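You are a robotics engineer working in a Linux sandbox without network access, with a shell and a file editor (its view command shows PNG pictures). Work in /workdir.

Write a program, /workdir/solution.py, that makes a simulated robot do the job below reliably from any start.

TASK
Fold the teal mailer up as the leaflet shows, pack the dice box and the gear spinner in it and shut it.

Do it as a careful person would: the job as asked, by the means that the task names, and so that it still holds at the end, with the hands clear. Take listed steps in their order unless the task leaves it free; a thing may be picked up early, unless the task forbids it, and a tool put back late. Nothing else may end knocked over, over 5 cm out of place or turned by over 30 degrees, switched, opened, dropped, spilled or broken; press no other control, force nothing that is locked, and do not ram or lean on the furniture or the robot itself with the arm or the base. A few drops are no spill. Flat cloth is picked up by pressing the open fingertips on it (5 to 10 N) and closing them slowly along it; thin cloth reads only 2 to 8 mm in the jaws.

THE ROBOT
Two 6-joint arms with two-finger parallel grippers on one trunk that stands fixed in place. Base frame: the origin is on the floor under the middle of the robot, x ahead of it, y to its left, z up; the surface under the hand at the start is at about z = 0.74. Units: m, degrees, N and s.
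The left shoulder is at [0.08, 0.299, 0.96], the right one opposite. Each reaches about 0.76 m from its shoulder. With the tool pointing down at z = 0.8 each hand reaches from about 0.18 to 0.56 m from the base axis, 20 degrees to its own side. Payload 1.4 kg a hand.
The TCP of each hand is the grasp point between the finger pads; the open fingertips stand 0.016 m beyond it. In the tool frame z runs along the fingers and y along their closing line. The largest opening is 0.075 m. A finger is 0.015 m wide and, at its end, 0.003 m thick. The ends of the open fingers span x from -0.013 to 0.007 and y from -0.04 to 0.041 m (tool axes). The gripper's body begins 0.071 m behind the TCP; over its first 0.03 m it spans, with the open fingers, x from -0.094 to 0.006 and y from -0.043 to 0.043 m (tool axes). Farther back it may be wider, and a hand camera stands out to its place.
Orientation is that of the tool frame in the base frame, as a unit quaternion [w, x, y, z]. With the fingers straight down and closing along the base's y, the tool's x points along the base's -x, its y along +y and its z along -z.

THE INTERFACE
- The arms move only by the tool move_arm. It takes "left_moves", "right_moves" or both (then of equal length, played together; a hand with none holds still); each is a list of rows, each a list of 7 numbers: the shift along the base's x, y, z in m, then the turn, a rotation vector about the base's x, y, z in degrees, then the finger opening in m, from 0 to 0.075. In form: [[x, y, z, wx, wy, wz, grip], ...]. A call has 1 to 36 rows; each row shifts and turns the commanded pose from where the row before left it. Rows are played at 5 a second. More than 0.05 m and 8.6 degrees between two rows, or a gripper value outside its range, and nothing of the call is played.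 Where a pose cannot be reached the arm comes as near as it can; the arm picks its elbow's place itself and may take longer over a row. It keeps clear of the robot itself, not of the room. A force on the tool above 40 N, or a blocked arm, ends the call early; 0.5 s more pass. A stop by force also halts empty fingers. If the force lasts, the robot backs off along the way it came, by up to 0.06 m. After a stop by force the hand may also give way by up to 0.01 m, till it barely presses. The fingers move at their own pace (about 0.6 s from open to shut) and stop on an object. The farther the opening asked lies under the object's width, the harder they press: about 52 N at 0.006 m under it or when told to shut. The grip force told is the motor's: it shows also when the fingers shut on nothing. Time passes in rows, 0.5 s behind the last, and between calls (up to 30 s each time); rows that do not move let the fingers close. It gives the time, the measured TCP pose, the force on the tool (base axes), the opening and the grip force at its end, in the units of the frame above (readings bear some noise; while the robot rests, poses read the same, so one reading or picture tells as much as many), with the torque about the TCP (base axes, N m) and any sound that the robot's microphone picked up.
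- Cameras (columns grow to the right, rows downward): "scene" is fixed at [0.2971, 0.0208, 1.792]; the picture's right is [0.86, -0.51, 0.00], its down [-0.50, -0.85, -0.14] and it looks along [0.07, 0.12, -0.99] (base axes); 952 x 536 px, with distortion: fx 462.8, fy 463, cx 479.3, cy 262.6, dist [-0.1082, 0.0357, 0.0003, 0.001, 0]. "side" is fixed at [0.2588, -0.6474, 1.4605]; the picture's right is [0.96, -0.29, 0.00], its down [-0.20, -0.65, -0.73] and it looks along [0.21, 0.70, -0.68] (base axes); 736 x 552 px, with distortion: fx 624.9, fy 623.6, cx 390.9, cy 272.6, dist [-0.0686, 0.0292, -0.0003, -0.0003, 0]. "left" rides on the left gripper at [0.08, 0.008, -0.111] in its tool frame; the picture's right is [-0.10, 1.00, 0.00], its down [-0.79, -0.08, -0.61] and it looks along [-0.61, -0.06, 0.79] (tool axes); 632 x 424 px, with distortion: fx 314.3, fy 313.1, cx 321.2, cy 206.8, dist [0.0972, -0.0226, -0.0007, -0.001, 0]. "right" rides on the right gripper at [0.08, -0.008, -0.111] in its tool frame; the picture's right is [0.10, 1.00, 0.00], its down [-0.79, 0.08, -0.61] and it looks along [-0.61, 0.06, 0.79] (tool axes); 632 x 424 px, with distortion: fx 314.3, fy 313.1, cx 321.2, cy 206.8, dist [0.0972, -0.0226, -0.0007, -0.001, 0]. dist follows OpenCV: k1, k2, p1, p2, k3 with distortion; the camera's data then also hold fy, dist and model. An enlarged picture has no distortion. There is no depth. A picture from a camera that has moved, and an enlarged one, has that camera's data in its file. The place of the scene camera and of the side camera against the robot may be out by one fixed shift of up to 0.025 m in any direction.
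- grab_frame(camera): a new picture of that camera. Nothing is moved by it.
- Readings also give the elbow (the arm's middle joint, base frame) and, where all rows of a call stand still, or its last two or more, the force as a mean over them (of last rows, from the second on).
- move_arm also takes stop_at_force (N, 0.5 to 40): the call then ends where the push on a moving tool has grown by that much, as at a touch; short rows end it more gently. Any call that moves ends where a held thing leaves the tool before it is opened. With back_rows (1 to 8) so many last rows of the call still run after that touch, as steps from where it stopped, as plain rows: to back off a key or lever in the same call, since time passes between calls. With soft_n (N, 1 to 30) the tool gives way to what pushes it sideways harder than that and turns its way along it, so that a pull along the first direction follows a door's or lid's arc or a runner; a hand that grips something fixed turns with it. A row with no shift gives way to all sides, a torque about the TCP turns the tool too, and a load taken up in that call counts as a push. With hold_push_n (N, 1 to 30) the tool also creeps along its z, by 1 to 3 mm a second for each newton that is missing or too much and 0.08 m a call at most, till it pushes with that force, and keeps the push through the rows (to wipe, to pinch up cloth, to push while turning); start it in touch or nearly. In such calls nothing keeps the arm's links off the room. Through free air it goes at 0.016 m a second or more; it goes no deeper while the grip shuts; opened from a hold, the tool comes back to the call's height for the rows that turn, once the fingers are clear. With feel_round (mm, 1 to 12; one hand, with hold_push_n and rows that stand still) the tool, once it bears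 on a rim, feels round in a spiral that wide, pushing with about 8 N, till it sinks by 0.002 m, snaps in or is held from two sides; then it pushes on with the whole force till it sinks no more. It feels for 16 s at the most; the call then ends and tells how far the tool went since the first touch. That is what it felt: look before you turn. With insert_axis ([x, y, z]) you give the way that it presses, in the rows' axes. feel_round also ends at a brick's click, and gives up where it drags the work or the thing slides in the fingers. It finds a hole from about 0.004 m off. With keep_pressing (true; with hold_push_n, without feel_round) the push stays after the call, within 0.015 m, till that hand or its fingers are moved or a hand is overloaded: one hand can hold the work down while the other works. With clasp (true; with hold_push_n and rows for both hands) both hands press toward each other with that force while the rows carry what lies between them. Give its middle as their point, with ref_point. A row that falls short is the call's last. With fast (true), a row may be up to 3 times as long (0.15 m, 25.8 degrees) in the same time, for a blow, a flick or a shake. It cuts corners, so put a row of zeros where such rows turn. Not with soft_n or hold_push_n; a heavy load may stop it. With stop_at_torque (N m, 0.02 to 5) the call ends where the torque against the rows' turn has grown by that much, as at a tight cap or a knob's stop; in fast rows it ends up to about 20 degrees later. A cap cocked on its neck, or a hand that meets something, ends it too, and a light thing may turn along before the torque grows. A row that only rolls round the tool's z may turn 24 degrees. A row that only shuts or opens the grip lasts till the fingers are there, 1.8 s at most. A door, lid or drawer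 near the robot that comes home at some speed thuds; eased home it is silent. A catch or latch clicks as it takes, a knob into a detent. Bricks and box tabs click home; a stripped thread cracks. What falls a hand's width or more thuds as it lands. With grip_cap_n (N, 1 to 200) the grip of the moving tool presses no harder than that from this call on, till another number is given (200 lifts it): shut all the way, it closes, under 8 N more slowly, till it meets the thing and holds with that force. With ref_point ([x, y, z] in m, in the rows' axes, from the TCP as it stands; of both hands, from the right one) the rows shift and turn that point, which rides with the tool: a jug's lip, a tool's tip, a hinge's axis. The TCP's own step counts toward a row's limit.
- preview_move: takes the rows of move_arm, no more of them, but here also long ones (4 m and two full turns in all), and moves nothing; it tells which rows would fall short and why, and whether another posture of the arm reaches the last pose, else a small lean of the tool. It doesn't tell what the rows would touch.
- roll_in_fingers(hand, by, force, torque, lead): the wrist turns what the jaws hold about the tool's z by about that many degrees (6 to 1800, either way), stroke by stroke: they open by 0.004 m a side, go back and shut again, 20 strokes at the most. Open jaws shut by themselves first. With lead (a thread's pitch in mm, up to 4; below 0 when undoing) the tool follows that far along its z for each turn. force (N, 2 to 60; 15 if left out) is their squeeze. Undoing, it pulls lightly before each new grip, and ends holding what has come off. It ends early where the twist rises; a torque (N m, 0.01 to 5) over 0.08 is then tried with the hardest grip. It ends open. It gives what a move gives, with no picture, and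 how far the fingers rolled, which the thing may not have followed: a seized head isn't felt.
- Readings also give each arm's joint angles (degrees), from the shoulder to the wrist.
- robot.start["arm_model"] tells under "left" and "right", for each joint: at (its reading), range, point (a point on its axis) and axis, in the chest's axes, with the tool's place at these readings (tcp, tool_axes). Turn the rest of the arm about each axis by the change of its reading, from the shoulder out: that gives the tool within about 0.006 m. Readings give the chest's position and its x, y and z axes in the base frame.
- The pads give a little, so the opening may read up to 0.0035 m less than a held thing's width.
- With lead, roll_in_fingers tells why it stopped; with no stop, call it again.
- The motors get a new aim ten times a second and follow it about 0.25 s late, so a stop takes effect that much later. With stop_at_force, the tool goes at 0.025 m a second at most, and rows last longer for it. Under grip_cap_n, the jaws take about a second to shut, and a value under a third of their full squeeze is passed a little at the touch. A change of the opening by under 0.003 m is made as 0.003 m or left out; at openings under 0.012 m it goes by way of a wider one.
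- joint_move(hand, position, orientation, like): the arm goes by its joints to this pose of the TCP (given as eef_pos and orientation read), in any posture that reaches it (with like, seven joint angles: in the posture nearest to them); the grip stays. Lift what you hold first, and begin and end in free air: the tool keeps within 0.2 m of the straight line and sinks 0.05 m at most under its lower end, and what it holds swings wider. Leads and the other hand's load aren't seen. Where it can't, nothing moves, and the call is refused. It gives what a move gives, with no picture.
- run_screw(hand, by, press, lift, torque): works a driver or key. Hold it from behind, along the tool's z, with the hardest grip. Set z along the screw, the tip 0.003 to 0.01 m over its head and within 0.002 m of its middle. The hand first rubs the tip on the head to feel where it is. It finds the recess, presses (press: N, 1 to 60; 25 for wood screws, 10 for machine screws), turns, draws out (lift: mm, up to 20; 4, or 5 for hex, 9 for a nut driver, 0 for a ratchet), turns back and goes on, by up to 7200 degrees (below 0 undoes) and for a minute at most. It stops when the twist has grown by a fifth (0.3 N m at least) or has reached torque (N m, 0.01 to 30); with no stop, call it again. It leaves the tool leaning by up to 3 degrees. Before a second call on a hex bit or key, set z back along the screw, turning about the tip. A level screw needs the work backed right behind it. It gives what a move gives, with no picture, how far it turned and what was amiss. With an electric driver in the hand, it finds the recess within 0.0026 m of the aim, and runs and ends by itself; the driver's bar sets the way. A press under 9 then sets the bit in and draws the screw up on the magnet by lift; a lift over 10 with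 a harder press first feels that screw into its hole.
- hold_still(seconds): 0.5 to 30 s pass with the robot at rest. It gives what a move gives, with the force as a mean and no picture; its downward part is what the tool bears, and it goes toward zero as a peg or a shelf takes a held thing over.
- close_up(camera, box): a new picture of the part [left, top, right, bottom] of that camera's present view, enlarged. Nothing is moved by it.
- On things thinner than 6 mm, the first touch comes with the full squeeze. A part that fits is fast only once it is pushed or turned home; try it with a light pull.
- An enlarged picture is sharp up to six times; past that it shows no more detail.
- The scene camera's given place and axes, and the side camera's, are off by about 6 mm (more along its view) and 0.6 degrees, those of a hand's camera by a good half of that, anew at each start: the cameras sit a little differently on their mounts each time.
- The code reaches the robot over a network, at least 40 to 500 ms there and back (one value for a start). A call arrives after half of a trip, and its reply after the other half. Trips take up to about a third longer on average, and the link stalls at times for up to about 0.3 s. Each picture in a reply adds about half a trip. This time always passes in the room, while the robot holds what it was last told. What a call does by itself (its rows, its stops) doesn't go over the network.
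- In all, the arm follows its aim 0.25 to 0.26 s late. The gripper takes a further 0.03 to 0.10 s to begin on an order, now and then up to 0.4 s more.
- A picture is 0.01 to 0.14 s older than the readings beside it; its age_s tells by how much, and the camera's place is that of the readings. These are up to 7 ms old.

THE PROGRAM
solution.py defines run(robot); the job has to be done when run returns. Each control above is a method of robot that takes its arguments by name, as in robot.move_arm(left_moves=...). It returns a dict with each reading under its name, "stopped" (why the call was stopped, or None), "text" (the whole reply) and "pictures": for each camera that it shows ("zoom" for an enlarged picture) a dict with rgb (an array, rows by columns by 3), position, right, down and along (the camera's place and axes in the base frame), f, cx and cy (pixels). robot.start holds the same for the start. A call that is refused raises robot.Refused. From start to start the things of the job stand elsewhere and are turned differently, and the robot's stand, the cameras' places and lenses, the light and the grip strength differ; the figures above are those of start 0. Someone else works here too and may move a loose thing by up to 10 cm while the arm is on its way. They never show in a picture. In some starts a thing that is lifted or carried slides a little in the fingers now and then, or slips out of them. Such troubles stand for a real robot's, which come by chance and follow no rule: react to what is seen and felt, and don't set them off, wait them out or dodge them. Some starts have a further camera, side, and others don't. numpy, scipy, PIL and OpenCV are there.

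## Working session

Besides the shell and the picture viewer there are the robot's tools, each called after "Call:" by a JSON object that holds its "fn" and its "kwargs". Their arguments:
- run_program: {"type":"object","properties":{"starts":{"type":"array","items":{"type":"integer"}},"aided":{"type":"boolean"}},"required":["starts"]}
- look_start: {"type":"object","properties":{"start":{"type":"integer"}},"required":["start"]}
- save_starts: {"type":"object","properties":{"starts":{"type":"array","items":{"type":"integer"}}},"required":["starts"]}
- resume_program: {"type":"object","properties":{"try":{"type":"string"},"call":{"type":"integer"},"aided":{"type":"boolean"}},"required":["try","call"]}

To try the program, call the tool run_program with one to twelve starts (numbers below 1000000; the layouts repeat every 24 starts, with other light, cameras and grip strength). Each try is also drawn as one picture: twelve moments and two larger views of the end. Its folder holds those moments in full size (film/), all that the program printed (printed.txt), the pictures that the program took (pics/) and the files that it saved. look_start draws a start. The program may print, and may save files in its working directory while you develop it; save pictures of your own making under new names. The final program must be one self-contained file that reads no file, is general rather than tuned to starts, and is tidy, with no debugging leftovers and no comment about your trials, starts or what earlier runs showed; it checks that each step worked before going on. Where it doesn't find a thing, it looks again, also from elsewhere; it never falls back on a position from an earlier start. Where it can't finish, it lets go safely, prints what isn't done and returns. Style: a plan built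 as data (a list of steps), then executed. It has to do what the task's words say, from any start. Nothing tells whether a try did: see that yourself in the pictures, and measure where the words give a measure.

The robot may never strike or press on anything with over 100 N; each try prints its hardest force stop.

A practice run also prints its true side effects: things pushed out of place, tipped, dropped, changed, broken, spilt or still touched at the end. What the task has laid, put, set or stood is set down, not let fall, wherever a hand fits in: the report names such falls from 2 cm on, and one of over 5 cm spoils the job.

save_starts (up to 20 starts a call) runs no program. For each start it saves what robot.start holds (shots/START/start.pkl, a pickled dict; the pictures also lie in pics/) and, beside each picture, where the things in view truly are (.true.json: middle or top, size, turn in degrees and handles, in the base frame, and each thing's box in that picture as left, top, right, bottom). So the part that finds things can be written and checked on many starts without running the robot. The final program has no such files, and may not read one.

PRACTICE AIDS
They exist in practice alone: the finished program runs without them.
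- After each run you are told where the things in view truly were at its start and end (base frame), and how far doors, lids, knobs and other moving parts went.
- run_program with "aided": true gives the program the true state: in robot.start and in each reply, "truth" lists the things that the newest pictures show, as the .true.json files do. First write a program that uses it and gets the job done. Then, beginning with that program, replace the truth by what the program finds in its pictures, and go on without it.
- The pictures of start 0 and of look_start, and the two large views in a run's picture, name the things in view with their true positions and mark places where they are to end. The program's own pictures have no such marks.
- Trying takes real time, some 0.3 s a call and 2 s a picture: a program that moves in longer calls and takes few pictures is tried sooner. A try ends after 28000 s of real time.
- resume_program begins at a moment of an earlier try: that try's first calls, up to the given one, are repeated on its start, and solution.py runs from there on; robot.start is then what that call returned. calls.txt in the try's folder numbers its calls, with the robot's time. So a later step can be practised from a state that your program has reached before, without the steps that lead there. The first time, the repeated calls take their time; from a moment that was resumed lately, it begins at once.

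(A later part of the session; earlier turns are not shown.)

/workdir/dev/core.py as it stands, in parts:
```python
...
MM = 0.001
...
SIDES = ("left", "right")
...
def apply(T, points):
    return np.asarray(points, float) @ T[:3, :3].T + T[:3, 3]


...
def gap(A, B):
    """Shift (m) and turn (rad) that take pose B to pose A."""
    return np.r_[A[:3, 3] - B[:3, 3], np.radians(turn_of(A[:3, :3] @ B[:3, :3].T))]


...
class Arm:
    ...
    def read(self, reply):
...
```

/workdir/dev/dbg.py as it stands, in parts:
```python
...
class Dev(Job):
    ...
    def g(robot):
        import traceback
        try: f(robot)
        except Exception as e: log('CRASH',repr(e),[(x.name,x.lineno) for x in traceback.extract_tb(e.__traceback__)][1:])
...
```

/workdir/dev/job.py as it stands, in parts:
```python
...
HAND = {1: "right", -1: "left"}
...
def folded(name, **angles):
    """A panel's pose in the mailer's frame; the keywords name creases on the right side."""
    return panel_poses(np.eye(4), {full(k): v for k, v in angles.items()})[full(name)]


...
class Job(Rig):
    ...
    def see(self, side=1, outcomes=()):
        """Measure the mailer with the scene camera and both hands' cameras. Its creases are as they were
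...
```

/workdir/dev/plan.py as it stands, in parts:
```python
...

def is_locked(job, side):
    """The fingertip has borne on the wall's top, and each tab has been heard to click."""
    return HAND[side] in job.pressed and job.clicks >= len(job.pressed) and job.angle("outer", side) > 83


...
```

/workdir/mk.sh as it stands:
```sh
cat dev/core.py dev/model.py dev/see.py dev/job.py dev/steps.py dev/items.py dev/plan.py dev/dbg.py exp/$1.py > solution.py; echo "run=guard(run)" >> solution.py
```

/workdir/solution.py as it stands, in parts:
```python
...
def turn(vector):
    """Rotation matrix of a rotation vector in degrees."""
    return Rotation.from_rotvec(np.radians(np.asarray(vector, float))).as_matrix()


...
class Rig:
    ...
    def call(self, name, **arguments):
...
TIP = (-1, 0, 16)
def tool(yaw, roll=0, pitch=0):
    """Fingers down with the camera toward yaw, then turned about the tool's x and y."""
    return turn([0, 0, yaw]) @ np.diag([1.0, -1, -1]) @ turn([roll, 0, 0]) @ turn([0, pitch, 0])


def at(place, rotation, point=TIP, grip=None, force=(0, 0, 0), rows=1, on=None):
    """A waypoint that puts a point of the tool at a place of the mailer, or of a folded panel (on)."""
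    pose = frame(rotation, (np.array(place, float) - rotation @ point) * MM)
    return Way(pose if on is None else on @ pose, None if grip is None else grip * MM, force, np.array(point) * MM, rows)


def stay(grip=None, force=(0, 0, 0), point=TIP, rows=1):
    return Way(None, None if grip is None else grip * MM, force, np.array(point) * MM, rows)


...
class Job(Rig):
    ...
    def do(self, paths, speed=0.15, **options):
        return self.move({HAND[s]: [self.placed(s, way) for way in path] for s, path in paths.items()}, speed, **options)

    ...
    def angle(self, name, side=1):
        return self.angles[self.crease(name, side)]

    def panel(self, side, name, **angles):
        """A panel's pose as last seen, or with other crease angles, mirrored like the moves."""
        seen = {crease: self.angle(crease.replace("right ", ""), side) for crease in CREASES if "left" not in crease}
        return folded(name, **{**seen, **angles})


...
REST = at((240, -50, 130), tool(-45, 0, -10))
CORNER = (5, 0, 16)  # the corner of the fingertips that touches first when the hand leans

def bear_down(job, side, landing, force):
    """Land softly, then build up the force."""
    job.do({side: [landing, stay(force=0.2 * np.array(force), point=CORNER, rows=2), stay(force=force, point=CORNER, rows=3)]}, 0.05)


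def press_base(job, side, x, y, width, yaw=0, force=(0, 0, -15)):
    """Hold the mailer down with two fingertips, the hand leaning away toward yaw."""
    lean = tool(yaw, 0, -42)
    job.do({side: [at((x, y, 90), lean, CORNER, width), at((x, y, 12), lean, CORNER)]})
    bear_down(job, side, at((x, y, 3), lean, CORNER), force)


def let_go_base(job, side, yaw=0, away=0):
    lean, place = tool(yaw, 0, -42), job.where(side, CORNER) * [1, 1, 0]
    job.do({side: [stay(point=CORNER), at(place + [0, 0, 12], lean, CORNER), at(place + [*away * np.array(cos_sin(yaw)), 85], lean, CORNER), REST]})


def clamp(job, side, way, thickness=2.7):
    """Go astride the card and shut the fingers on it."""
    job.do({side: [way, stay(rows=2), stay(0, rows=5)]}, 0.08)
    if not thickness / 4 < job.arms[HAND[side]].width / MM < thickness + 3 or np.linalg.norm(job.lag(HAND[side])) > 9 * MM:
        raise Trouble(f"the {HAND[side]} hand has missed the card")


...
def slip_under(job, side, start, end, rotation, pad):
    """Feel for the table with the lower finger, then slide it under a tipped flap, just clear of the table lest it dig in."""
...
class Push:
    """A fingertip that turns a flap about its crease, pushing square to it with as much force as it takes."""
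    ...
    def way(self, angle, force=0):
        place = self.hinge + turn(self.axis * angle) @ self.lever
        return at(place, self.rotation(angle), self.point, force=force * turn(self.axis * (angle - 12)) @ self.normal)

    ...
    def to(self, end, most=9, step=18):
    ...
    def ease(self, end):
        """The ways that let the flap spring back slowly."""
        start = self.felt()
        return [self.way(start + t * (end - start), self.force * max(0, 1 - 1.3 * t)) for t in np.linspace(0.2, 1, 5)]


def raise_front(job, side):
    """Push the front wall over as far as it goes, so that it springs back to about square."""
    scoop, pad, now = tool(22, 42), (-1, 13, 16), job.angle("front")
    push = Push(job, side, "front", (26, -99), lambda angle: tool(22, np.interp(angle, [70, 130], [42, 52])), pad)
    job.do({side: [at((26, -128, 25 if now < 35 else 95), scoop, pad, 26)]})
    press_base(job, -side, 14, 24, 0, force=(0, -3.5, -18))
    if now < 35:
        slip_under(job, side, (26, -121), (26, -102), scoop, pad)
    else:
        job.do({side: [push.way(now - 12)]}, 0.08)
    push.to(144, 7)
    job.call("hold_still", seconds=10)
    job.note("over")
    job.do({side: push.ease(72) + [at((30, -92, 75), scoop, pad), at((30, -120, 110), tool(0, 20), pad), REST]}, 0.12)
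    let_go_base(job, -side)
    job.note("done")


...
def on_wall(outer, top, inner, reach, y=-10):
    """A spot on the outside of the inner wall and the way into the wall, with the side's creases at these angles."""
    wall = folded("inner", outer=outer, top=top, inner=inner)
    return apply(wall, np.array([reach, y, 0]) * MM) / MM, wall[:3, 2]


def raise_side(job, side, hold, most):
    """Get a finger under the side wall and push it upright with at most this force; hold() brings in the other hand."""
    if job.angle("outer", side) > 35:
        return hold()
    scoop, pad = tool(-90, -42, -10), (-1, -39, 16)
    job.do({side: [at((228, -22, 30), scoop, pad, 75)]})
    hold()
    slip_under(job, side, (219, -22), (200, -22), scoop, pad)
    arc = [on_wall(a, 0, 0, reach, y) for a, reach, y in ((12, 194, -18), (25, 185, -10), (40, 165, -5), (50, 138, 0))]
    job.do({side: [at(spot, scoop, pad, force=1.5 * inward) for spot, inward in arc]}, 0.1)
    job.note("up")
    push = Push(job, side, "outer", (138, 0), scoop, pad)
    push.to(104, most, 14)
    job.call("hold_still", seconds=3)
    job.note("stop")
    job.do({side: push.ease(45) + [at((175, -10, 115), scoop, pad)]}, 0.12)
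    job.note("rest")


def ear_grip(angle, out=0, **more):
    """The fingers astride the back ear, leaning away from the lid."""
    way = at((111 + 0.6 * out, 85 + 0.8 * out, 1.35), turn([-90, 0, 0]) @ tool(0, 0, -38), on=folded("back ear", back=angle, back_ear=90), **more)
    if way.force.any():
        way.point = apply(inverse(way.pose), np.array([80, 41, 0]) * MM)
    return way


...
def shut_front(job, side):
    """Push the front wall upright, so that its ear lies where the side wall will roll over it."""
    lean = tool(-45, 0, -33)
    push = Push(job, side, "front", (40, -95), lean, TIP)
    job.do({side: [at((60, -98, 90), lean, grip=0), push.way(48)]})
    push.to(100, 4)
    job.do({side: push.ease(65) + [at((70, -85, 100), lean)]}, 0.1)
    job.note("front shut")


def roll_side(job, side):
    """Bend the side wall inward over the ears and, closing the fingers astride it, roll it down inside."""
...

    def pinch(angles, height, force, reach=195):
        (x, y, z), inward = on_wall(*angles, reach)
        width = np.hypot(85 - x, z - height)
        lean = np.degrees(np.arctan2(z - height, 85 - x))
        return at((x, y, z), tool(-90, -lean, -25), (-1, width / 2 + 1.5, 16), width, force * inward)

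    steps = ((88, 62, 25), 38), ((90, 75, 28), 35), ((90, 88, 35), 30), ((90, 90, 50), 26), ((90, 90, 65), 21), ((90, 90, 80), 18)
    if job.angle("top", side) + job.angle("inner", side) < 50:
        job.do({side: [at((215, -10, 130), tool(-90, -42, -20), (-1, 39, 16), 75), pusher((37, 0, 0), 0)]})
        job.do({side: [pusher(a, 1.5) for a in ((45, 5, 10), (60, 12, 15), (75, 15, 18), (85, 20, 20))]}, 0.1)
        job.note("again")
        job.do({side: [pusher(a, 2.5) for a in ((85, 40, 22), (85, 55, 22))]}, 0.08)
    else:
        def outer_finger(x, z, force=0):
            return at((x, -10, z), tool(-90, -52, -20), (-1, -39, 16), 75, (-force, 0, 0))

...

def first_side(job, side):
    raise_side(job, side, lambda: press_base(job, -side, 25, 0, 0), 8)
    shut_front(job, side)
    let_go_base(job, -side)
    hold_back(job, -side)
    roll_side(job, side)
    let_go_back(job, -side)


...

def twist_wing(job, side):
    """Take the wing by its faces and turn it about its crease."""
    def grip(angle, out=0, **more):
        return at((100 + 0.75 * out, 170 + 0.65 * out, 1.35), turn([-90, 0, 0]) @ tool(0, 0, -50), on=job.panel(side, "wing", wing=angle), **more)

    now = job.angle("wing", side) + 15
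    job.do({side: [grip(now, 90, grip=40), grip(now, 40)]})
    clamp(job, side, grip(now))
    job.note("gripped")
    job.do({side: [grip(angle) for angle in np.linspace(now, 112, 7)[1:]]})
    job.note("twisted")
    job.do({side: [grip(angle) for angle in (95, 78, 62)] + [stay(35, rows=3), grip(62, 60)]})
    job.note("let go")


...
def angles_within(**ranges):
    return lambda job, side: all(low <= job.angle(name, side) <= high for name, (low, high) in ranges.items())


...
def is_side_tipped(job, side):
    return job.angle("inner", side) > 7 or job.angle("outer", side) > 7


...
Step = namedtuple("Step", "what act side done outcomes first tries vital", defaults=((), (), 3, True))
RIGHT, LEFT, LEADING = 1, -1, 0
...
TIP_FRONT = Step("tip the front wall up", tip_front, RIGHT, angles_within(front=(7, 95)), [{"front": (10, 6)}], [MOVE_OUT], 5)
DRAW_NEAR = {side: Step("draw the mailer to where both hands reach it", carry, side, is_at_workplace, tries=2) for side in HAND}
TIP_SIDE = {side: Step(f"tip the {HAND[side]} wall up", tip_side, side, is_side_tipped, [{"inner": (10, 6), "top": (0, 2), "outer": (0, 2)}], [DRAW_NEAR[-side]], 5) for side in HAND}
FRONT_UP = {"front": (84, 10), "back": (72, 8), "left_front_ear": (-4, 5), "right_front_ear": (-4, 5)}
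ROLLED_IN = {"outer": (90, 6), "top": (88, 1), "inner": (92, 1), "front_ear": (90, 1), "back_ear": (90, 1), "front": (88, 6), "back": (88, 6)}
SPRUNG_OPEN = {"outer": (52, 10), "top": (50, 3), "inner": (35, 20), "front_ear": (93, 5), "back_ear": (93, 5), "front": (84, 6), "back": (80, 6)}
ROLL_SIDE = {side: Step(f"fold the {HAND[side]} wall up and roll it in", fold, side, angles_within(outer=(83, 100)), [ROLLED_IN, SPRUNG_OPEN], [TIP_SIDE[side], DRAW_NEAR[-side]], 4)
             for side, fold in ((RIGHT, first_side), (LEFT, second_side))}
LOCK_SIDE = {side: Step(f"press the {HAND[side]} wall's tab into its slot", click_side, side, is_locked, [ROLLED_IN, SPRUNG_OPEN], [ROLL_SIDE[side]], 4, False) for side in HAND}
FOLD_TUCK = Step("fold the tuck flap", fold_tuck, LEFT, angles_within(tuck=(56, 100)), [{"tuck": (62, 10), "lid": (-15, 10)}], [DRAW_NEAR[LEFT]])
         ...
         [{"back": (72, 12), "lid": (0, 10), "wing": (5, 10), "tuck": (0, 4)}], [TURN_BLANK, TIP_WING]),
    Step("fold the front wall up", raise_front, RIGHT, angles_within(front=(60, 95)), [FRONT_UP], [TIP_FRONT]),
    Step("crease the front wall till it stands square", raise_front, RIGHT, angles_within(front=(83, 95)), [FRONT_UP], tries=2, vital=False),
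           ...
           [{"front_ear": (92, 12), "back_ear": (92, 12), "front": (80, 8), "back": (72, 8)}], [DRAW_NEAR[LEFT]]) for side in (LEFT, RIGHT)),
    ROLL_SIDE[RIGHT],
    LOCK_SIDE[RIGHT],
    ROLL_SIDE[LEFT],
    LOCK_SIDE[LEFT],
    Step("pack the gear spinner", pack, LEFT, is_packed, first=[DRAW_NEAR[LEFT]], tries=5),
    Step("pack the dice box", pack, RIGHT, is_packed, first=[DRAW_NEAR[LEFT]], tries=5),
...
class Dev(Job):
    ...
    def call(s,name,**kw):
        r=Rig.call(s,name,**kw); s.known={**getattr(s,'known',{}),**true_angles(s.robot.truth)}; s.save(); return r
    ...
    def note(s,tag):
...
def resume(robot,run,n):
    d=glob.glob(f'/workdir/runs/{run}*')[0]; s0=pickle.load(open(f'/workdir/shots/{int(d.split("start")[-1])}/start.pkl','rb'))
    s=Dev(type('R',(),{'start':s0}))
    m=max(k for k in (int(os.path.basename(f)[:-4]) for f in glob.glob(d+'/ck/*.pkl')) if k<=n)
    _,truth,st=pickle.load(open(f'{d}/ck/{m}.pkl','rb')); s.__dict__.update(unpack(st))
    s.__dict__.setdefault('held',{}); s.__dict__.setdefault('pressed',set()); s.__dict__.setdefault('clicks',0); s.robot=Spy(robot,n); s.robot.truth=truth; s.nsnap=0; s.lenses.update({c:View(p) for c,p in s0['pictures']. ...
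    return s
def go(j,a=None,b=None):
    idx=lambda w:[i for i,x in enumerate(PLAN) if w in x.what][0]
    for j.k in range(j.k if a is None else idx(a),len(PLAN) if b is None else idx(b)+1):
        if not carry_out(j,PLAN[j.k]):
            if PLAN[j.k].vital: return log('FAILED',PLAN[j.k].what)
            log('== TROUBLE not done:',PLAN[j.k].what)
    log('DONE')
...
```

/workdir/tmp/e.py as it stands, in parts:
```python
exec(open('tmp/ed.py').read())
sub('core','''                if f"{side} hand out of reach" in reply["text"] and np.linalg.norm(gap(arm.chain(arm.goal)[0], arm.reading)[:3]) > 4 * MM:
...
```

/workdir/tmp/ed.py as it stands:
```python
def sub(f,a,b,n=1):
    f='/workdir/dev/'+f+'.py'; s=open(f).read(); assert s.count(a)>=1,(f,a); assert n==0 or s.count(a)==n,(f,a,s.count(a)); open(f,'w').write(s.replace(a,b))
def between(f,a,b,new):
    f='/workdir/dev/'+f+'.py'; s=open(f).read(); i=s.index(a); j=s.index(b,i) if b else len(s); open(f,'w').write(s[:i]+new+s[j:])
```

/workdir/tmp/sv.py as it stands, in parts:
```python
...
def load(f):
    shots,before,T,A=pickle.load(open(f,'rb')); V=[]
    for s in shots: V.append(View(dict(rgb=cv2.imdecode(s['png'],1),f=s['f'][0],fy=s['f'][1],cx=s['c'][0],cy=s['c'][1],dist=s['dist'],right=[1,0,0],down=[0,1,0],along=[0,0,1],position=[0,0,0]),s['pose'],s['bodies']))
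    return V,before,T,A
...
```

```bash
cd /workdir && cat > tmp/edge.py <<'E'
import pickle,glob,sys
__name__='offline'
for f in('core','model','see','job','steps','items','plan'): exec(compile(open(f'/workdir/dev/{f}.py').read(),f,'exec'))
def h(A,s):
    return apply(folded('inner',outer=A[s+' outer'],top=A[s+' top'],inner=A[s+' inner']),[.2096,0,0])[2]/MM
for d in sorted(glob.glob('runs/07[14]_*')):
  out=[]
  for f in sorted(glob.glob(d+'/see*.pkl')):
    shots,before,T,A=pickle.load(open(f,'rb'))
    if not before[4] or set(before[4][0])!={'inner','top','outer'}: continue
    n=int(f[-8:-4]); st=pickle.load(open(f'{d}/ck/{n}.pkl','rb'))[2]; E=st['angles']; s=HAND[before[3]]
    out.append(f"{s[0]} {h(A,s):.1f}/{h(E,s):.1f} ({E[s+' inner']:.1f},{E[s+' top']:.1f},{E[s+' outer']:.1f})")
  print(d[5:],'; '.join(out))
E
python3 tmp/edge.py
```

```text
071_start0 
071_start13 r 0.7/-0.7 (-1.0,0.4,-0.1); r 7.3/5.6 (3.6,0.7,0.5); r 14.3/12.7 (11.0,0.7,0.3); l 8.5/8.2 (9.6,0.3,-0.9)
071_start17 r 8.4/8.7 (7.4,0.1,0.5); l 8.5/8.0 (9.6,0.1,-0.8)
071_start20 r 7.8/6.7 (4.3,0.4,0.8); r 13.6/12.4 (10.0,0.5,0.8); l 9.4/8.5 (9.2,0.4,-0.6)
071_start22 r 9.0/7.9 (6.0,0.4,0.6); r 14.1/12.9 (10.4,0.6,0.7); l 8.5/7.0 (5.1,0.7,0.4); l 13.7/12.4 (11.9,0.3,-0.0)
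071_start23 r 7.3/7.3 (5.4,0.5,0.6); r 13.7/13.5 (10.9,0.7,0.8); l 7.3/5.4 (6.6,-0.0,-0.6); l 13.1/11.3 (11.4,0.2,-0.2)
074_start53 r 6.2/5.3 (2.4,0.6,1.0); r 10.7/9.8 (5.6,0.6,1.6); r 15.4/14.4 (9.5,0.7,1.8)
074_start91 r 8.2/7.4 (4.9,0.8,0.7); r 9.8/8.4 (5.8,0.7,0.8); r 15.2/14.4 (11.8,0.9,0.7)
```

```bash
cd /workdir && ls runs/072_start74; grep -n -i "block" runs/072_start74/calls.txt runs/072_start74/printed.txt | cut -c1-400; grep -h -i "blocked" runs/0[67]*/log.txt | cut -c1-200 | sort | uniq -c | sort -rn | head; sed -n 150,153p runs/072_start74/calls.txt | cut -c1-300
```

```text
calls.txt
film
film.png
pics
printed.txt
solution.py
runs/072_start74/printed.txt:13:  broken off: stopped in row 6 (left hand): the arm was blocked (hand on something outside); the commanded pose is now the measured one
runs/072_start74/printed.txt:15:  broken off: stopped in row 6 (left hand): the arm was blocked (hand on something outside); the commanded pose is now the measured one
      1 [561] == TROUBLE stopped in row 5 (left hand): the arm was blocked (hand on something outside); the commanded pose is now the measured one
      1 [359] == TROUBLE stopped in row 1 (left hand): the arm was blocked (hand on something outside); the commanded pose is now the measured one
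      1 [344] == TROUBLE stopped in row 1 (left hand): the arm was blocked (hand on something outside); the commanded pose is now the measured one
      1 [329] == TROUBLE stopped in row 1 (left hand): the arm was blocked (hand on something outside); the commanded pose is now the measured one
      1 [258] == TROUBLE stopped in row 1 (left hand): the arm was blocked; the commanded pose is now the measured one
      1 [256] == TROUBLE stopped in row 6 (left hand): the arm was blocked (hand on something outside); the commanded pose is now the measured one
      1 [242] == TROUBLE stopped in row 6 (left hand): the arm was blocked (hand on something outside); the commanded pose is now the measured one
      1 [238] == TROUBLE stopped in row 6 (left hand): the arm was blocked (hand on something outside); the commanded pose is now the measured one
      1 [228] == TROUBLE stopped in row 6 (left hand): the arm was blocked (hand on something outside); the commanded pose is now the measured one
      1 [224] == TROUBLE stopped in row 6 (left hand): the arm was blocked (hand on something outside); the commanded pose is now the measured one
150 179.9 s move_arm
151 181.5 s move_arm
152 187.9 s move_arm
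153 189.6 s move_arm
```

```bash
cd /workdir && grep -l -i "blocked" runs/*/log.txt | tr '\n' ' '; echo; for f in $(grep -l -i "blocked" runs/0[67]*/log.txt); do echo $f; grep -B3 -i "TROUBLE.*blocked" $f | grep -v '^$' | cut -c1-130 | head -8; done; cat > tmp/lead.py <<'E'
import pickle,glob,sys,re
__name__='offline'
for f in('core','model','see','job','steps','items','plan'): exec(compile(open(f'/workdir/dev/{f}.py').read(),f,'exec'))
np.set_printoptions(precision=1,suppress=True,linewidth=200)
for d in sorted(glob.glob('runs/07[14]_*')):
  best={}
  for f in glob.glob(d+'/ck/*.pkl'):
    n,_,st=pickle.load(open(f,'rb'))
    for s in SIDES:
      a=st['arms'][s]['d']; g=gap(a['aim'],a['reading']); L=np.linalg.norm(g[:3])*1000
      if L>best.get(s,(0,))[0]: best[s]=(round(L),round(np.degrees(np.linalg.norm(g[3:])),1),n,a['load'][:3])
  print(d[5:],best)
E
python3 tmp/lead.py
```

```text
runs/059_start5/log.txt runs/064_start13/log.txt runs/068_start20/log.txt runs/069_start17/log.txt runs/069_start20/log.txt runs/069_start22/log.txt runs/069_start23/log.txt runs/070_start23/log.txt runs/071_start0/log.txt runs/071_start20/log.txt runs/071_start22/log.txt 
runs/064_start13/log.txt
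[559] 1074s lid73: rw=134 | d-1,1,0
   !! 560 move_arm stopped in row 5 (left hand): the arm was blocked (hand on something outside); the commanded pose is now the me
[561] == TROUBLE stopped in row 5 (left hand): the arm was blocked (hand on something outside); the commanded pose is now the meas
runs/068_start20/log.txt
[182] 266s SEE 448,1,-93 front=8 back=76
[182] == fold the front wall up
   !! 185 move_arm stopped in row 5 (left hand): the arm was blocked (hand on something outside); the commanded pose is now the me
[186] == TROUBLE stopped in row 5 (left hand): the arm was blocked (hand on something outside); the commanded pose is now the meas
runs/069_start17/log.txt
[224] 308s SEE 480,-45,-94 front=9
[224] == fold the front wall up
   !! 227 move_arm stopped in row 6 (left hand): the arm was blocked (hand on something outside); the commanded pose is now the me
[228] == TROUBLE stopped in row 6 (left hand): the arm was blocked (hand on something outside); the commanded pose is now the meas
[238] 330s SEE 485,-47,-95 
[238] == fold the front wall up
   !! 241 move_arm stopped in row 6 (left hand): the arm was blocked (hand on something outside); the commanded pose is now the me
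[242] == TROUBLE stopped in row 6 (left hand): the arm was blocked (hand on something outside); the commanded pose is now the meas
runs/069_start20/log.txt
[180] 263s SEE 478,-47,-95 front=8
[180] == fold the front wall up
   !! 183 move_arm stopped in row 7 (left hand): the arm was blocked (hand on something outside); the commanded pose is now the me
[184] == TROUBLE stopped in row 7 (left hand): the arm was blocked (hand on something outside); the commanded pose is now the meas
[194] 286s SEE 474,-47,-95 
[194] == fold the front wall up
   !! 197 move_arm stopped in row 7 (left hand): the arm was blocked (hand on something outside); the commanded pose is now the me
[198] == TROUBLE stopped in row 7 (left hand): the arm was blocked (hand on something outside); the commanded pose is now the meas
runs/069_start22/log.txt
[180] 258s SEE 479,-44,-96 front=9
[180] == fold the front wall up
   !! 183 move_arm stopped in row 6 (left hand): the arm was blocked (hand on something outside); the commanded pose is now the me
[184] == TROUBLE stopped in row 6 (left hand): the arm was blocked (hand on something outside); the commanded pose is now the meas
[194] 280s SEE 481,-45,-96 
[194] == fold the front wall up
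   !! 197 move_arm stopped in row 6 (left hand): the arm was blocked (hand on something outside); the commanded pose is now the me
[198] == TROUBLE stopped in row 6 (left hand): the arm was blocked (hand on something outside); the commanded pose is now the meas
runs/069_start23/log.txt
[215] 278s carried: lid=2 back=45 | d3,-3,0[(7, 4)] R(89,121,94) F(1,-2,0) w2 L(159,-41,129) F(1,-2,0) w55
   !! 217 move_arm stopped in row 4 (left hand): the arm was blocked; the commanded pose is now the measured one stopped in row 4 
[218] == TROUBLE stopped in row 4 (left hand): the arm was blocked; the commanded pose is now the measured one
runs/070_start23/log.txt
[254] 345s carried: lid=2 back=46 | d6,-6,1[(4, 2)] R(90,121,94) F(1,-2,0) w2 L(159,-42,129) F(0,-1,-1) w55
   !! 257 move_arm stopped in row 1 (left hand): the arm was blocked; the commanded pose is now the measured one stopped in row 1 
[258] == TROUBLE stopped in row 1 (left hand): the arm was blocked; the commanded pose is now the measured one
--
[324] 476s SEE 477,-51,-95 front=10
[324] == fold the front wall up
   !! 328 move_arm stopped in row 1 (left hand): the arm was blocked (hand on something outside); the commanded pose is now the me
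[329] == TROUBLE stopped in row 1 (left hand): the arm was blocked (hand on something outside); the commanded pose is now the meas
runs/071_start0/log.txt
[206] 291s SEE 482,-54,-94 ERR(-1.0,2.3,0.1) front=9
[206] == fold the front wall up
   !! 209 move_arm stopped in row 6 (left hand): the arm was blocked (hand on something outside); the commanded pose is now the me
[210] == TROUBLE stopped in row 6 (left hand): the arm was blocked (hand on something outside); the commanded pose is now the meas
[220] 313s SEE 486,-55,-94 
[220] == fold the front wall up
   !! 223 move_arm stopped in row 6 (left hand): the arm was blocked (hand on something outside); the commanded pose is now the me
[224] == TROUBLE stopped in row 6 (left hand): the arm was blocked (hand on something outside); the commanded pose is now the meas
runs/071_start20/log.txt
[189] 281s SEE 475,-47,-95 front=9
[189] == fold the front wall up
   !! 192 move_arm stopped in row 6 (left hand): the arm was blocked (hand on something outside); the commanded pose is now the me
[193] == TROUBLE stopped in row 6 (left hand): the arm was blocked (hand on something outside); the commanded pose is now the meas
runs/071_start22/log.txt
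[170] 243s SEE 478,-50,-94 front=10
[170] == fold the front wall up
   !! 173 move_arm stopped in row 6 (left hand): the arm was blocked (hand on something outside); the commanded pose is now the me
[174] == TROUBLE stopped in row 6 (left hand): the arm was blocked (hand on something outside); the commanded pose is now the meas
071_start0 {'left': (144, np.float64(24.3), 223, array([ -2. ,   0.1, -20. ])), 'right': (98, np.float64(16.6), 161, array([  0.,   0., -19.]))}
071_start13 {'left': (128, np.float64(21.0), 216, array([ -2. ,   0.2, -20. ])), 'right': (94, np.float64(16.7), 165, array([  0. ,   0. , -12.5]))}
071_start17 {'left': (121, np.float64(21.3), 245, array([ -2. ,   0.2, -20. ])), 'right': (95, np.float64(17.3), 206, array([  0. ,   0. , -12.5]))}
071_start20 {'left': (146, np.float64(24.3), 192, array([ -2. ,   0.2, -20. ])), 'right': (86, np.float64(15.5), 153, array([  0. ,   0. , -12.5]))}
071_start22 {'left': (147, np.float64(25.1), 173, array([ -2. ,   0.1, -20. ])), 'right': (84, np.float64(15.7), 139, array([  0. ,   0. , -12.5]))}
071_start23 {'left': (120, np.float64(19.9), 230, array([ -2. ,   0.2, -20. ])), 'right': (231, np.float64(50.0), 247, array([0., 0., 0.]))}
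074_start53 {'left': (119, np.float64(9.8), 397, array([0., 0., 0.])), 'right': (232, np.float64(52.7), 197, array([0., 0., 0.]))}
074_start91 {'left': (104, np.float64(17.4), 245, array([ -3.5,   0.3, -18. ])), 'right': (86, np.float64(15.8), 198, array([  0. ,   0. , -12.5]))}
```

```bash
cd /workdir && for s in 53 91; do grep -A9 "== fold the front wall up" runs/074_start$s/log.txt | grep -v '^$' | cut -c1-260; done; grep -n "def let_go\b" -A3 dev/plan.py | head -5
```

```text
[178] == fold the front wall up
[183] 268s table at 1.0: front=8 back=68 lid=-4 | d1,0,0 R(19,-113,10) F(0,-2,6) w26 L(8,26,10) F(1,3,16) w0
[184] 269s under [  23.4 -107.5    1.4]: front=9 | d1,0,0 R(20,-98,10) F(0,-3,2) w27
20>16 f2.0 r51; 34>29 f2.5 r50; 47>47 f3.3 r49; 65>60 f3.4 r48; 78>78 f4.1 r48; 96>95 f4.0 r47; 113>114 f4.3 r48; 132>133 f4.1 r47; 144>139 f3.9 r46; 144>141 f4.6 r46; 144>142 f5.1 r46; 
[196] 292s over: front=143 rfe=-20 lfe=-20 | d1,0,0 R(25,-8,40) F(2,-8,6) w27
   !! 197 move_arm  right hand out of reach, approached as far as the arm can: row 12 (row 12: the arm would meet the other arm; short by 0.007 m and 6.0 degrees)
[198] 298s done: front=85 rfe=-8 lfe=-8 | d1,-1,0 R(28,-100,109) F(2,-1,0) w27
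[229] == fold the front wall up
[234] 313s table at 2.4: back=69 front=10 lid=-7 | d-1,0,0 R(23,-112,11) F(0,-2,7) w26 L(11,17,3) F(1,3,14) w0
[235] 315s under [  28.2 -106.3    2.2]: front=11 | d-1,0,0 R(24,-97,11) F(2,-3,1) w27
21>17 f2.0 r52; 35>28 f2.5 r51; 46>45 f3.7 r50; 63>59 f3.7 r49; 77>75 f4.3 r49; 93>98 f4.6 r54; 116>115 f3.9 r53; 133>131 f4.0 r53; 144>138 f4.3 r53; 144>139 f5.3 r52; 144>140 f6.0 r53; 144>140 f6.6 r53; 
[248] 337s over: front=142 rfe=-17 lfe=-17 | d-1,0,0 R(21,-4,46) F(1,-6,6) w26
[250] 346s done: lfe=-5 rfe=-5 | d-1,0,0
[254] 348s SEE 483,-51,-95 front=85 lfe=-5 rfe=-5
82:def let_go(job, side):
83-    """Set down what a hand carries, or open it and draw it back from wherever it is."""
84-    arm = job.arms[HAND[side]]
85-    T = arm.pose
```

```bash
cd /workdir && cat > tmp/e1.py <<'E'
exec(open('tmp/ed.py').read())
between('steps','def bear_down(','def press_base(','''def bear_down(job, side, landing, force):
    """Land softly, then build up the force; where the robot takes that for a blocked arm, make do with less."""
    def press(full):
        job.do({side: [landing, stay(force=0.2 * full, point=CORNER, rows=2), stay(force=full, point=CORNER, rows=3)]}, 0.05)

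    try:
        press(np.array(force))
    except Trouble:
        press(0.75 * np.array(force))


''')
sub('steps','force=(0, -3.5, -18))','force=(0, -3.5, -15.5))')
between('steps','def raise_side(','def ear_grip(','''def scoop_side(job, side, hold, most):
    """Lift the wall by its tipped end, along an arc: sliding in under load would buckle it. Then push its outer panel upright."""
    def under(angle, reach, y, force=0):
        spot, inward = on_wall(angle, 0, 0, reach, y)
        return at(spot, scoop, pad, force=force * inward)

    scoop, pad = tool(-90, -42, -10), (-1, -39, 16)
    job.do({side: [at((228, -22, 30), scoop, pad, 75)]})
    hold(job, -side)
    slip_under(job, side, (219, -22), (200, -22), scoop, pad)
    job.do({side: [under(angle, 196 - angle / 20, -20, 1.5) for angle in range(10, 71, 15)]}, 0.1)
    job.note("up")
    job.do({side: [under(52, 192, -20), under(34, 190, -15), under(24, 138, 0)]}, 0.12)
    job.note("in")
    push = Push(job, side, "outer", (138, 0), scoop, pad)
    push.to(104, most, 16)
    job.call("hold_still", seconds=3)
    job.note("stop")
    job.do({side: push.ease(45) + [at((175, -10, 115), scoop, pad), REST]}, 0.12)
    job.note("rest")


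def lift_side(job, side, hold):
    """Take a buckled wall by its upright inner panel and lift it about its foot, straightening it on the way."""
    def grip(outer, slope, out=0, **more):
        wall = folded("inner", outer=outer, top=top, inner=slope - outer - top)
        return at((188 + out, -15, 1.35), turn([0, 90, 0]) @ tool(-90, 0, -20), on=wall, **more)

    outer, top = job.angle("outer", side), job.angle("top", side)
    slope = outer + top + job.angle("inner", side)
    job.do({side: [grip(outer, slope, 70, grip=45)]})
    hold(job, -side)
    clamp(job, side, grip(outer, slope))
    job.note("gripped")
    job.do({side: [grip(*angles) for angles in np.linspace((outer, slope), (98, 105), 9)[1:]]}, 0.08)
    job.call("hold_still", seconds=3)
    job.note("lifted")
    job.do({side: [grip(*angles) for angles in np.linspace((98, 105), (50, 80), 5)[1:]] + [stay(45, rows=3), grip(50, 80, 60), REST]}, 0.12)
    job.note("rest")


''')
sub('steps','''    lean = tool(-45, 0, -33)
    push = Push(job, side, "front", (40, -95), lean, TIP)
''','''    lean = tool(-45, 0, -33)
    push = Push(job, side, "front", (40, -95), lean, TIP)
    hold_base(job, -side)
''')
sub('steps','''[at((70, -85, 100), lean)]}, 0.1)
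''','''[at((70, -85, 100), lean), REST]}, 0.1)
    let_go_base(job, -side)
''')
between('steps','def first_side(','def twist_wing(','''def hold_base(job, side):
    press_base(job, side, 25, 0, 0)


def raise_side(job, side):
    """Fold a side wall up, while the other hand holds the floor down, or the opposite wall once that stands."""
    hold, release, most = (hold_side, let_go_side, 3.5) if job.angle("outer", -side) > 83 else (hold_base, let_go_base, 8)
    if job.angle("top", side) + job.angle("inner", side) > 45:
        lift_side(job, side, hold)
    else:
        scoop_side(job, side, hold, most)
    release(job, -side)


def finish_side(job, side):
    """Roll a side wall in, while the other hand holds the back wall upright, or the opposite wall once that stands."""
    hold, release = (hold_side, let_go_side) if job.angle("outer", -side) > 83 else (hold_back, let_go_back)
    hold(job, -side)
    roll_side(job, side)
    release(job, -side)


''')
sub('steps','''if job.angle("top", side) + job.angle("inner", side) < 50:''','''if job.angle("top", side) < 33:''')
sub('plan','''    return job.angle("inner", side) > 7 or job.angle("outer", side) > 7
''','''    """The wall's end is high enough for a finger to get under it."""
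    return apply(job.panel(side, "inner"), [0.2096, 0, 0])[2] > 7.3 * MM
''')
between('plan','ROLL_SIDE = {','LOCK_SIDE = {','''RAISED = {"outer": (52, 10), "top": (8, 6), "inner": (20, 12), "front_ear": (95, 8), "back_ear": (93, 8), "front": (80, 8), "back": (66, 10)}
BUCKLED = {"outer": (8, 8), "top": (15, 15), "inner": (55, 25)}
RAISE_SIDE = {side: Step(f"fold the {HAND[side]} wall up", raise_side, side, angles_within(outer=(35, 100)), [RAISED, BUCKLED], [TIP_SIDE[side], DRAW_NEAR[-side]], 4) for side in HAND}
SHUT_FRONT = Step("push the front wall upright", shut_front, RIGHT, angles_within(front=(82, 100)), [{"front": (85, 5), "front_ear": (95, 5)}], tries=1)
ROLL_SIDE = {side: Step(f"roll the {HAND[side]} wall in", finish_side, side, angles_within(outer=(83, 100)), [ROLLED_IN, SPRUNG_OPEN], [RAISE_SIDE[side], DRAW_NEAR[-side], SHUT_FRONT], 4) for side in HAND}
''')
sub('plan','''    ROLL_SIDE[RIGHT],
    LOCK_SIDE[RIGHT],
    ROLL_SIDE[LEFT],
    LOCK_SIDE[LEFT],
''','''    *(step[side] for side in (RIGHT, LEFT) for step in (RAISE_SIDE, ROLL_SIDE, LOCK_SIDE)),
''')
sub('plan','[FRONT_UP], [TIP_FRONT]),','[FRONT_UP], [TIP_FRONT], 5),')
E
python3 tmp/e1.py && cat > exp/g2.py <<'E'
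def run(robot):
    j=resume(robot,'074_start53',299); go(j,'fold the right wall up',"press the left wall")
E
sh mk.sh g2 && python3 -c "import ast;ast.parse(open('solution.py').read())"; ls runs | tail -3
```

```text
072_start91
074_start53
074_start91
```

Call:
{"fn": "resume_program", "kwargs": {"try": "074_start53", "call": 299, "aided": true}}

```text
start 53: the program ran to its end; ended at 811 s after 131 calls; force stops 0; side effects: none; picture: runs/075_start53/film.png
truly, at the start (base frame, m): teal mailer middle [0.438, 0.014, 0.741], turned -119.0 degrees; dice box middle [0.403, -0.302, 0.749], turned -179.0 degrees; teal mailer inside top [0.442, 0.012, 0.743], turned -119.0 degrees; gear spinner middle [0.409, 0.218, 0.748], turned -177.0 degrees; teal mailer right inner wall middle [0.351, -0.145, 0.741], turned to -0.0 degrees (shut 90.0, open 0.0); teal mailer right wall top middle [0.367, -0.116, 0.741], turned to -0.0 degrees (shut 90.0, open 0.0); teal mailer right outer wall middle [0.383, -0.086, 0.741], turned to -0.0 degrees (shut 90.0, open 0.0); teal mailer right back ear middle [0.459, -0.115, 0.741], turned to 0.0 degrees (shut 90.0, open 0.0); teal mailer right front ear middle [0.318, -0.037, 0.741], turned to -0.0 degrees (shut 90.0, open 0.0); teal mailer right lid wing middle [0.535, -0.147, 0.741], turned to 0.0 degrees (shut 90.0, open 0.0); teal mailer back wall middle [0.51, -0.026, 0.741], turned to -0.0 degrees (shut 90.0, open 0.0); teal mailer front wall middle [0.366, 0.053, 0.741], turned to 0.0 degrees (shut 90.0, open 0.0); teal mailer lid middle [0.58, -0.065, 0.741], turned to -0.0 degrees (shut 90.0, open 0.0); teal mailer tuck flap middle [0.648, -0.102, 0.741], turned to -0.0 degrees (shut 90.0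, open 0.0); teal mailer left back ear middle [0.558, 0.065, 0.741], turned to 0.0 degrees (shut 90.0, open 0.0); teal mailer left outer wall middle [0.493, 0.114, 0.741], turned to -0.0 degrees (shut 90.0, open 0.0)
truly, at the end (base frame, m): teal mailer middle [0.43, 0.009, 0.742], turned -90.0 degrees; dice box middle [0.431, -0.454, 0.749], turned -179.0 degrees; teal mailer inside top [0.434, 0.009, 0.743], turned -90.0 degrees; gear spinner middle [0.424, 0.461, 0.748], turned -163.0 degrees; teal mailer left lid wing middle [0.487, 0.104, 0.852], turned to -1.3 degrees (shut 90.0, open 0.0); teal mailer right lid wing middle [0.485, -0.085, 0.852], turned to 6.6 degrees (shut 90.0, open 0.0); teal mailer left wall top middle [0.429, 0.089, 0.802], turned to 95.0 degrees (shut 90.0, open 0.0); teal mailer tuck flap middle [0.496, 0.01, 0.928], turned to 0.1 degrees (shut 90.0, open 0.0); teal mailer right wall top middle [0.43, -0.071, 0.802], turned to 93.1 degrees (shut 90.0, open 0.0); teal mailer left front ear middle [0.4, 0.089, 0.771], turned to 89.4 degrees (shut 90.0, open 0.0); teal mailer left outer wall middle [0.429, 0.093, 0.772], turned to 89.6 degrees (shut 90.0, open 0.0); teal mailer right front ear middle [0.401, -0.071, 0.771], turned to 89.4 degrees (shut 90.0, open 0.0); teal mailer left inner wall middle [0.429, 0.085, 0.772], turned to 84.3 degrees (shut 90.0, open 0.0); teal mailer right outer wall middle [0.43, -0.074, 0.772], turned to 89.6 degrees (shut 90.0, open 0.0); teal mailer right inner wall middle [0.43, -0.067, 0.772], turned to 86.2 degrees (shut 90.0, open 0.0); teal mailer left back ear middle [0.458, 0.089, 0.771], turned to 89.4 degrees (shut 90.0, open 0.0)
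truly, parts that move: teal mailer right inner wall turns from 90 (shut) to 0 (open) degrees: -0 at the start, -0.2 to 103.2 on the way, 86.2 at the end; teal mailer right wall top turns from 90 (shut) to 0 (open) degrees: -0 at the start, -0.3 to 95 on the way, 93.1 at the end; teal mailer right outer wall turns from 90 (shut) to 0 (open) degrees: -0 at the start, -0.1 to 102.7 on the way, 89.6 at the end; teal mailer right back ear turns from 90 (shut) to 0 (open) degrees: 0 at the start, 0 to 163.6 on the way, 89.4 at the end; teal mailer right front ear turns from 90 (shut) to 0 (open) degrees: -0 at the start, -19.7 to 170.5 on the way, 89.4 at the end; teal mailer right lid wing turns from 90 (shut) to 0 (open) degrees: 0 at the start, -1.6 to 22.7 on the way, 6.6 at the end; teal mailer back wall turns from 90 (shut) to 0 (open) degrees: -0 at the start, -0 to 130 on the way, 89.3 at the end; teal mailer front wall turns from 90 (shut) to 0 (open) degrees: 0 at the start, 0 to 143.4 on the way, 89.3 at the end
502 s: fold the right wall up
542 s: push the front wall upright
580 s: roll the right wall in
623 s: press the right wall's tab into its slot
650 s: draw the mailer to where both hands reach it
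675 s: tip the left wall up
695 s: fold the left wall up
736 s: roll the left wall in
785 s: press the left wall's tab into its slot
```

```bash
cd /workdir && grep -v '^$' runs/075_start53/log.txt | grep -v rolled | cut -c1-200
```

```text
[299] == fold the right wall up
[304] 512s table at -1.7: ri=16 lfe=88 back=56 | d1,-1,0 R(193,-24,24) F(1,-2,4) w75 L(21,1,6) F(0,1,15) w0
[305] 514s under [201.  -23.8  -0.3]:  | d1,-1,0 R(172,-24,26) F(1,0,-1) w75
[306] 517s up: ri=27 rt=7 ro=58 | d1,-1,0 R(91,-17,134) F(2,3,0) w75
[307] 519s in: rt=2 ri=17 ro=31 | d1,-1,0 R(105,4,50) F(1,0,1) w75
42>47 f2.0 r56; 63>62 f1.2 r56; 78>78 f1.4 r55; 94>92 f1.4 r56; 104>97 f1.7 r56; 104>99 f2.7 r56; 104>99 f3.5 r56; 104>101 f4.2 r56; 104>102 f4.6 r56; 
[317] 532s stop: lfe=87 ro=103 front=69 rfe=142 rbe=117 | d1,-1,0 R(43,4,82) F(4,-2,0) w75
[318] 536s rest: rfe=96 rbe=92 ro=58 | d1,-1,0
[323] 542s SEE 419,-13,-90 front=69 lfe=87 ro=58 rt=1(+4)
[323] == push the front wall upright
70>85 f2.0 r50; 100>90 f1.0 r48; 100>90 f2.5 r47; 100>93 f4.0 r47; 100>94 f4.0 r47; 
[333] 578s front shut:  | d0,3,2
[337] 580s SEE 422,-12,-88 front=86 rt=1(+4)
[337] == roll the right wall in
[340] 594s back held: lbe=88 back=86 front=86 | d2,1,2[(1, 1)] L(77,24,38) F(2,0,11) w2
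[342] 600s again: rt=7 ri=26 ro=90 | d2,2,2[(1, 0)] R(94,-15,75) F(3,1,0) w75
[343] 601s bent: rt=27 ri=48 | d2,2,2[(1, 0)] R(77,-15,52) F(1,0,4) w75
[350] 611s shut: ri=103 ro=90 rt=77 back=88 | d4,1,2[(2, 1)] R(83,-12,26) F(4,-4,3) w8
   !! 351 move_arm  heard: click
[351] 614s slid: ri=100 rt=80 front=88 back=87 | d4,1,2 R(82,-14,16) F(1,0,14) w9 [[441.0, -40.0], [-471.0, 27.0]]
[352] 618s side: back=88 | d4,2,2[(2, 1)]
[357] 623s SEE 426,-14,-85 front=88 back=88 lbe=86 rfe=89 rbe=89 ro=90 rt=80(+8) ri=99(-7)
[357] == press the right wall's tab into its slot
[359] 645s pressed: rt=95 ri=84 | d0,-1,0[(1, 0)] R(74,-13,57) F(-1,0,19) w0
[364] 650s SEE 427,-15,-85 rt=95(-7) ri=84(+8)
[364] == draw the mailer to where both hands reach it
[368] 673s carried: front=89 | d2,2,0[(1, 0)]
[372] 675s SEE 418,-2,-90 rt=95(-7) ri=84(+8)
[372] == tip the left wall up
[381] 695s SEE 418,1,-90 li=9 rt=95(-7) ri=84(+8)
[381] == fold the left wall up
[385] 708s side held: ri=86 li=9 | d-1,-1,0[(1, 0)] R(78,-17,41) F(0,-5,16) w9 L(201,-21,56) F(0,-2,0) w75
[387] 710s table at -1.5:  | d-1,-1,0[(1, 0)] L(192,-22,24) F(-1,0,4) w75
[388] 712s under [203.9 -21.4  -1.5]:  | d-1,-1,0[(1, 0)] L(175,-21,24) F(-2,1,1) w75
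[389] 714s up: li=19 lt=8 | d-1,-1,0[(1, 1)] L(91,-20,130) F(0,0,-2) w75
[390] 716s in: lt=2 li=12 lo=31 lw=-1 | d-1,-1,0 L(105,1,49) F(-2,-2,3) w75
40>44 f2.0 r55; 60>58 f1.4 r54; 74>74 f1.7 r54; 90>88 f1.6 r54; 104>92 f2.0 r55; 104>92 f3.5 r55; 
[397] 726s stop: lo=90 lfe=90 lbe=90 | d0,1,-1[(2, 1)] L(54,6,82) F(-8,-2,3) w75
[398] 730s rest: lid=-6 | d0,0,0[(1, 0)]
[403] 736s SEE 419,2,-91 lfe=90 lbe=90 lo=49 lt=1(+3) rt=94(-6) ri=86(+6)
[403] == roll the left wall in
[406] 755s side held: rt=94 | d0,-1,0[(1, 0)]
[408] 761s again: lt=9 li=20 | d0,-1,0[(1, 0)] L(94,-11,75) F(-1,-1,2) w75
[409] 762s bent: lt=41 li=29 | d0,-1,0 L(74,-9,55) F(-1,0,3) w75
[416] 772s shut: li=109 lt=71 | d-2,-1,0[(1, 0)] L(80,-9,24) F(-1,-1,3) w8
   !! 417 move_arm  heard: click
[417] 775s slid: li=100 lt=81 | d-2,-1,0 L(78,-6,20) F(0,-1,15) w9 [[462.0, -5.0], [-453.0, 0.0]]
[418] 779s side: back=89 li=98 | d-1,-1,0[(1, 0)]
[423] 785s SEE 420,4,-90 lo=90 lt=81(+7) li=98(-6) rt=93(-5) ri=86(+6)
[423] == press the left wall's tab into its slot
[425] 805s pressed: lt=95 li=84 | d1,-1,0[(1, 0)] L(70,-8,62) F(1,1,23) w0
[430] 810s SEE 419,5,-91 lt=95(-7) li=84(+8) rt=93(-5) ri=86(+6)
DONE
```

```bash
cd /workdir && cat > tmp/e1.py <<'E'
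exec(open('tmp/ed.py').read())
sub('plan','shut_front, RIGHT, angles_within(front=(82, 100)),','shut_front, RIGHT, is_front_upright,')
sub('plan','def is_locked(','''def is_front_upright(job, side):
    return job.angle("front") > 82 or job.angle("outer", side) > 83


def is_locked(''')
E
python3 tmp/e1.py && cat > exp/g2.py <<'E'
def run(robot):
    j=resume(robot,'074_start53',311); j.do({1:[REST]}); let_go_base(j,-1); j.see(1,[RAISED,BUCKLED]); go(j,'fold the right wall up',"roll the right wall")
E
sh mk.sh g2
```

```text
(no output)
```

Call:
{"fn": "resume_program", "kwargs": {"try": "074_start53", "call": 311, "aided": true}}

```text
start 53: the program ran to its end; ended at 971 s after 162 calls; force stops 0; side effects: none; picture: runs/076_start53/film.png
truly, at the start (base frame, m): teal mailer middle [0.438, 0.014, 0.741], turned -119.0 degrees; dice box middle [0.403, -0.302, 0.749], turned -179.0 degrees; teal mailer inside top [0.442, 0.012, 0.743], turned -119.0 degrees; gear spinner middle [0.409, 0.218, 0.748], turned -177.0 degrees; teal mailer right inner wall middle [0.351, -0.145, 0.741], turned to -0.0 degrees (shut 90.0, open 0.0); teal mailer right wall top middle [0.367, -0.116, 0.741], turned to -0.0 degrees (shut 90.0, open 0.0); teal mailer right outer wall middle [0.383, -0.086, 0.741], turned to -0.0 degrees (shut 90.0, open 0.0); teal mailer right back ear middle [0.459, -0.115, 0.741], turned to 0.0 degrees (shut 90.0, open 0.0); teal mailer right front ear middle [0.318, -0.037, 0.741], turned to -0.0 degrees (shut 90.0, open 0.0); teal mailer right lid wing middle [0.535, -0.147, 0.741], turned to 0.0 degrees (shut 90.0, open 0.0); teal mailer back wall middle [0.51, -0.026, 0.741], turned to -0.0 degrees (shut 90.0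, open 0.0); teal mailer front wall middle [0.366, 0.053, 0.741], turned to 0.0 degrees (shut 90.0, open 0.0); teal mailer lid middle [0.58, -0.065, 0.741], turned to -0.0 degrees (shut 90.0, open 0.0); teal mailer tuck flap middle [0.648, -0.102, 0.741], turned to -0.0 degrees (shut 90.0, open 0.0); teal mailer left back ear middle [0.558, 0.065, 0.741], turned to 0.0 degrees (shut 90.0, open 0.0); teal mailer left outer wall middle [0.493, 0.114, 0.741], turned to -0.0 degrees (shut 90.0, open 0.0)
truly, at the end (base frame, m): teal mailer middle [0.424, 0.01, 0.788], turned -86.0 degrees; dice box middle [0.431, -0.454, 0.749], turned -179.0 degrees; teal mailer inside top [0.427, 0.01, 0.785], turned -86.0 degrees; gear spinner middle [0.424, 0.461, 0.748], turned -163.0 degrees; teal mailer left inner wall middle [0.414, 0.19, 0.79], turned to 0.3 degrees (shut 90.0, open 0.0); teal mailer left front ear middle [0.434, 0.093, 0.833], turned to 84.1 degrees (shut 90.0, open 0.0); teal mailer left wall top middle [0.415, 0.157, 0.789], turned to 0.4 degrees (shut 90.0, open 0.0); teal mailer right front ear middle [0.445, -0.07, 0.832], turned to 88.7 degrees (shut 90.0, open 0.0); teal mailer right wall top middle [0.479, -0.108, 0.81], turned to 30.1 degrees (shut 90.0, open 0.0); teal mailer left outer wall middle [0.417, 0.123, 0.789], turned to 1.0 degrees (shut 90.0, open 0.0); teal mailer right outer wall middle [0.453, -0.091, 0.798], turned to 52.0 degrees (shut 90.0, open 0.0); teal mailer right inner wall middle [0.488, -0.08, 0.815], turned to 82.0 degrees (shut 90.0, open 0.0); teal mailer front wall middle [0.428, 0.01, 0.852], turned to 81.2 degrees (shut 90.0, open 0.0); teal mailer left back ear middle [0.468, 0.093, 0.766], turned to 89.4 degrees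 (shut 90.0, open 0.0); teal mailer right back ear middle [0.479, -0.068, 0.765], turned to 85.7 degrees (shut 90.0, open 0.0); teal mailer left lid wing middle [0.55, 0.113, 0.743], turned to -0.0 degrees (shut 90.0, open 0.0)
truly, parts that move: teal mailer right inner wall turns from 90 (shut) to 0 (open) degrees: -0 at the start, -0 to 146 on the way, 82 at the end; teal mailer right wall top turns from 90 (shut) to 0 (open) degrees: -0 at the start, -17.7 to 61 on the way, 30.1 at the end; teal mailer right outer wall turns from 90 (shut) to 0 (open) degrees: -0 at the start, -0 to 90.5 on the way, 52 at the end; teal mailer right back ear turns from 90 (shut) to 0 (open) degrees: 0 at the start, 0 to 153.5 on the way, 85.7 at the end; teal mailer right front ear turns from 90 (shut) to 0 (open) degrees: -0 at the start, -0 to 134.3 on the way, 88.7 at the end; teal mailer right lid wing turns from 90 (shut) to 0 (open) degrees: 0 at the start, 0 to 37.9 on the way, 12.1 at the end; teal mailer back wall turns from 90 (shut) to 0 (open) degrees: -0 at the start, -0 to 92.4 on the way, 82.4 at the end; teal mailer front wall turns from 90 (shut) to 0 (open) degrees: 0 at the start, 0 to 92.7 on the way, 81.2 at the end
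537 s: fold the right wall up
582 s: fold the right wall up
623 s: push the front wall upright
659 s: roll the right wall in
703 s: roll the right wall in
  broken off: the right wall does not roll in
769 s: push the front wall upright
805 s: roll the right wall in
  broken off: stopped in row 13 (right hand): the arm was blocked; the commanded pose is now the measured one
```

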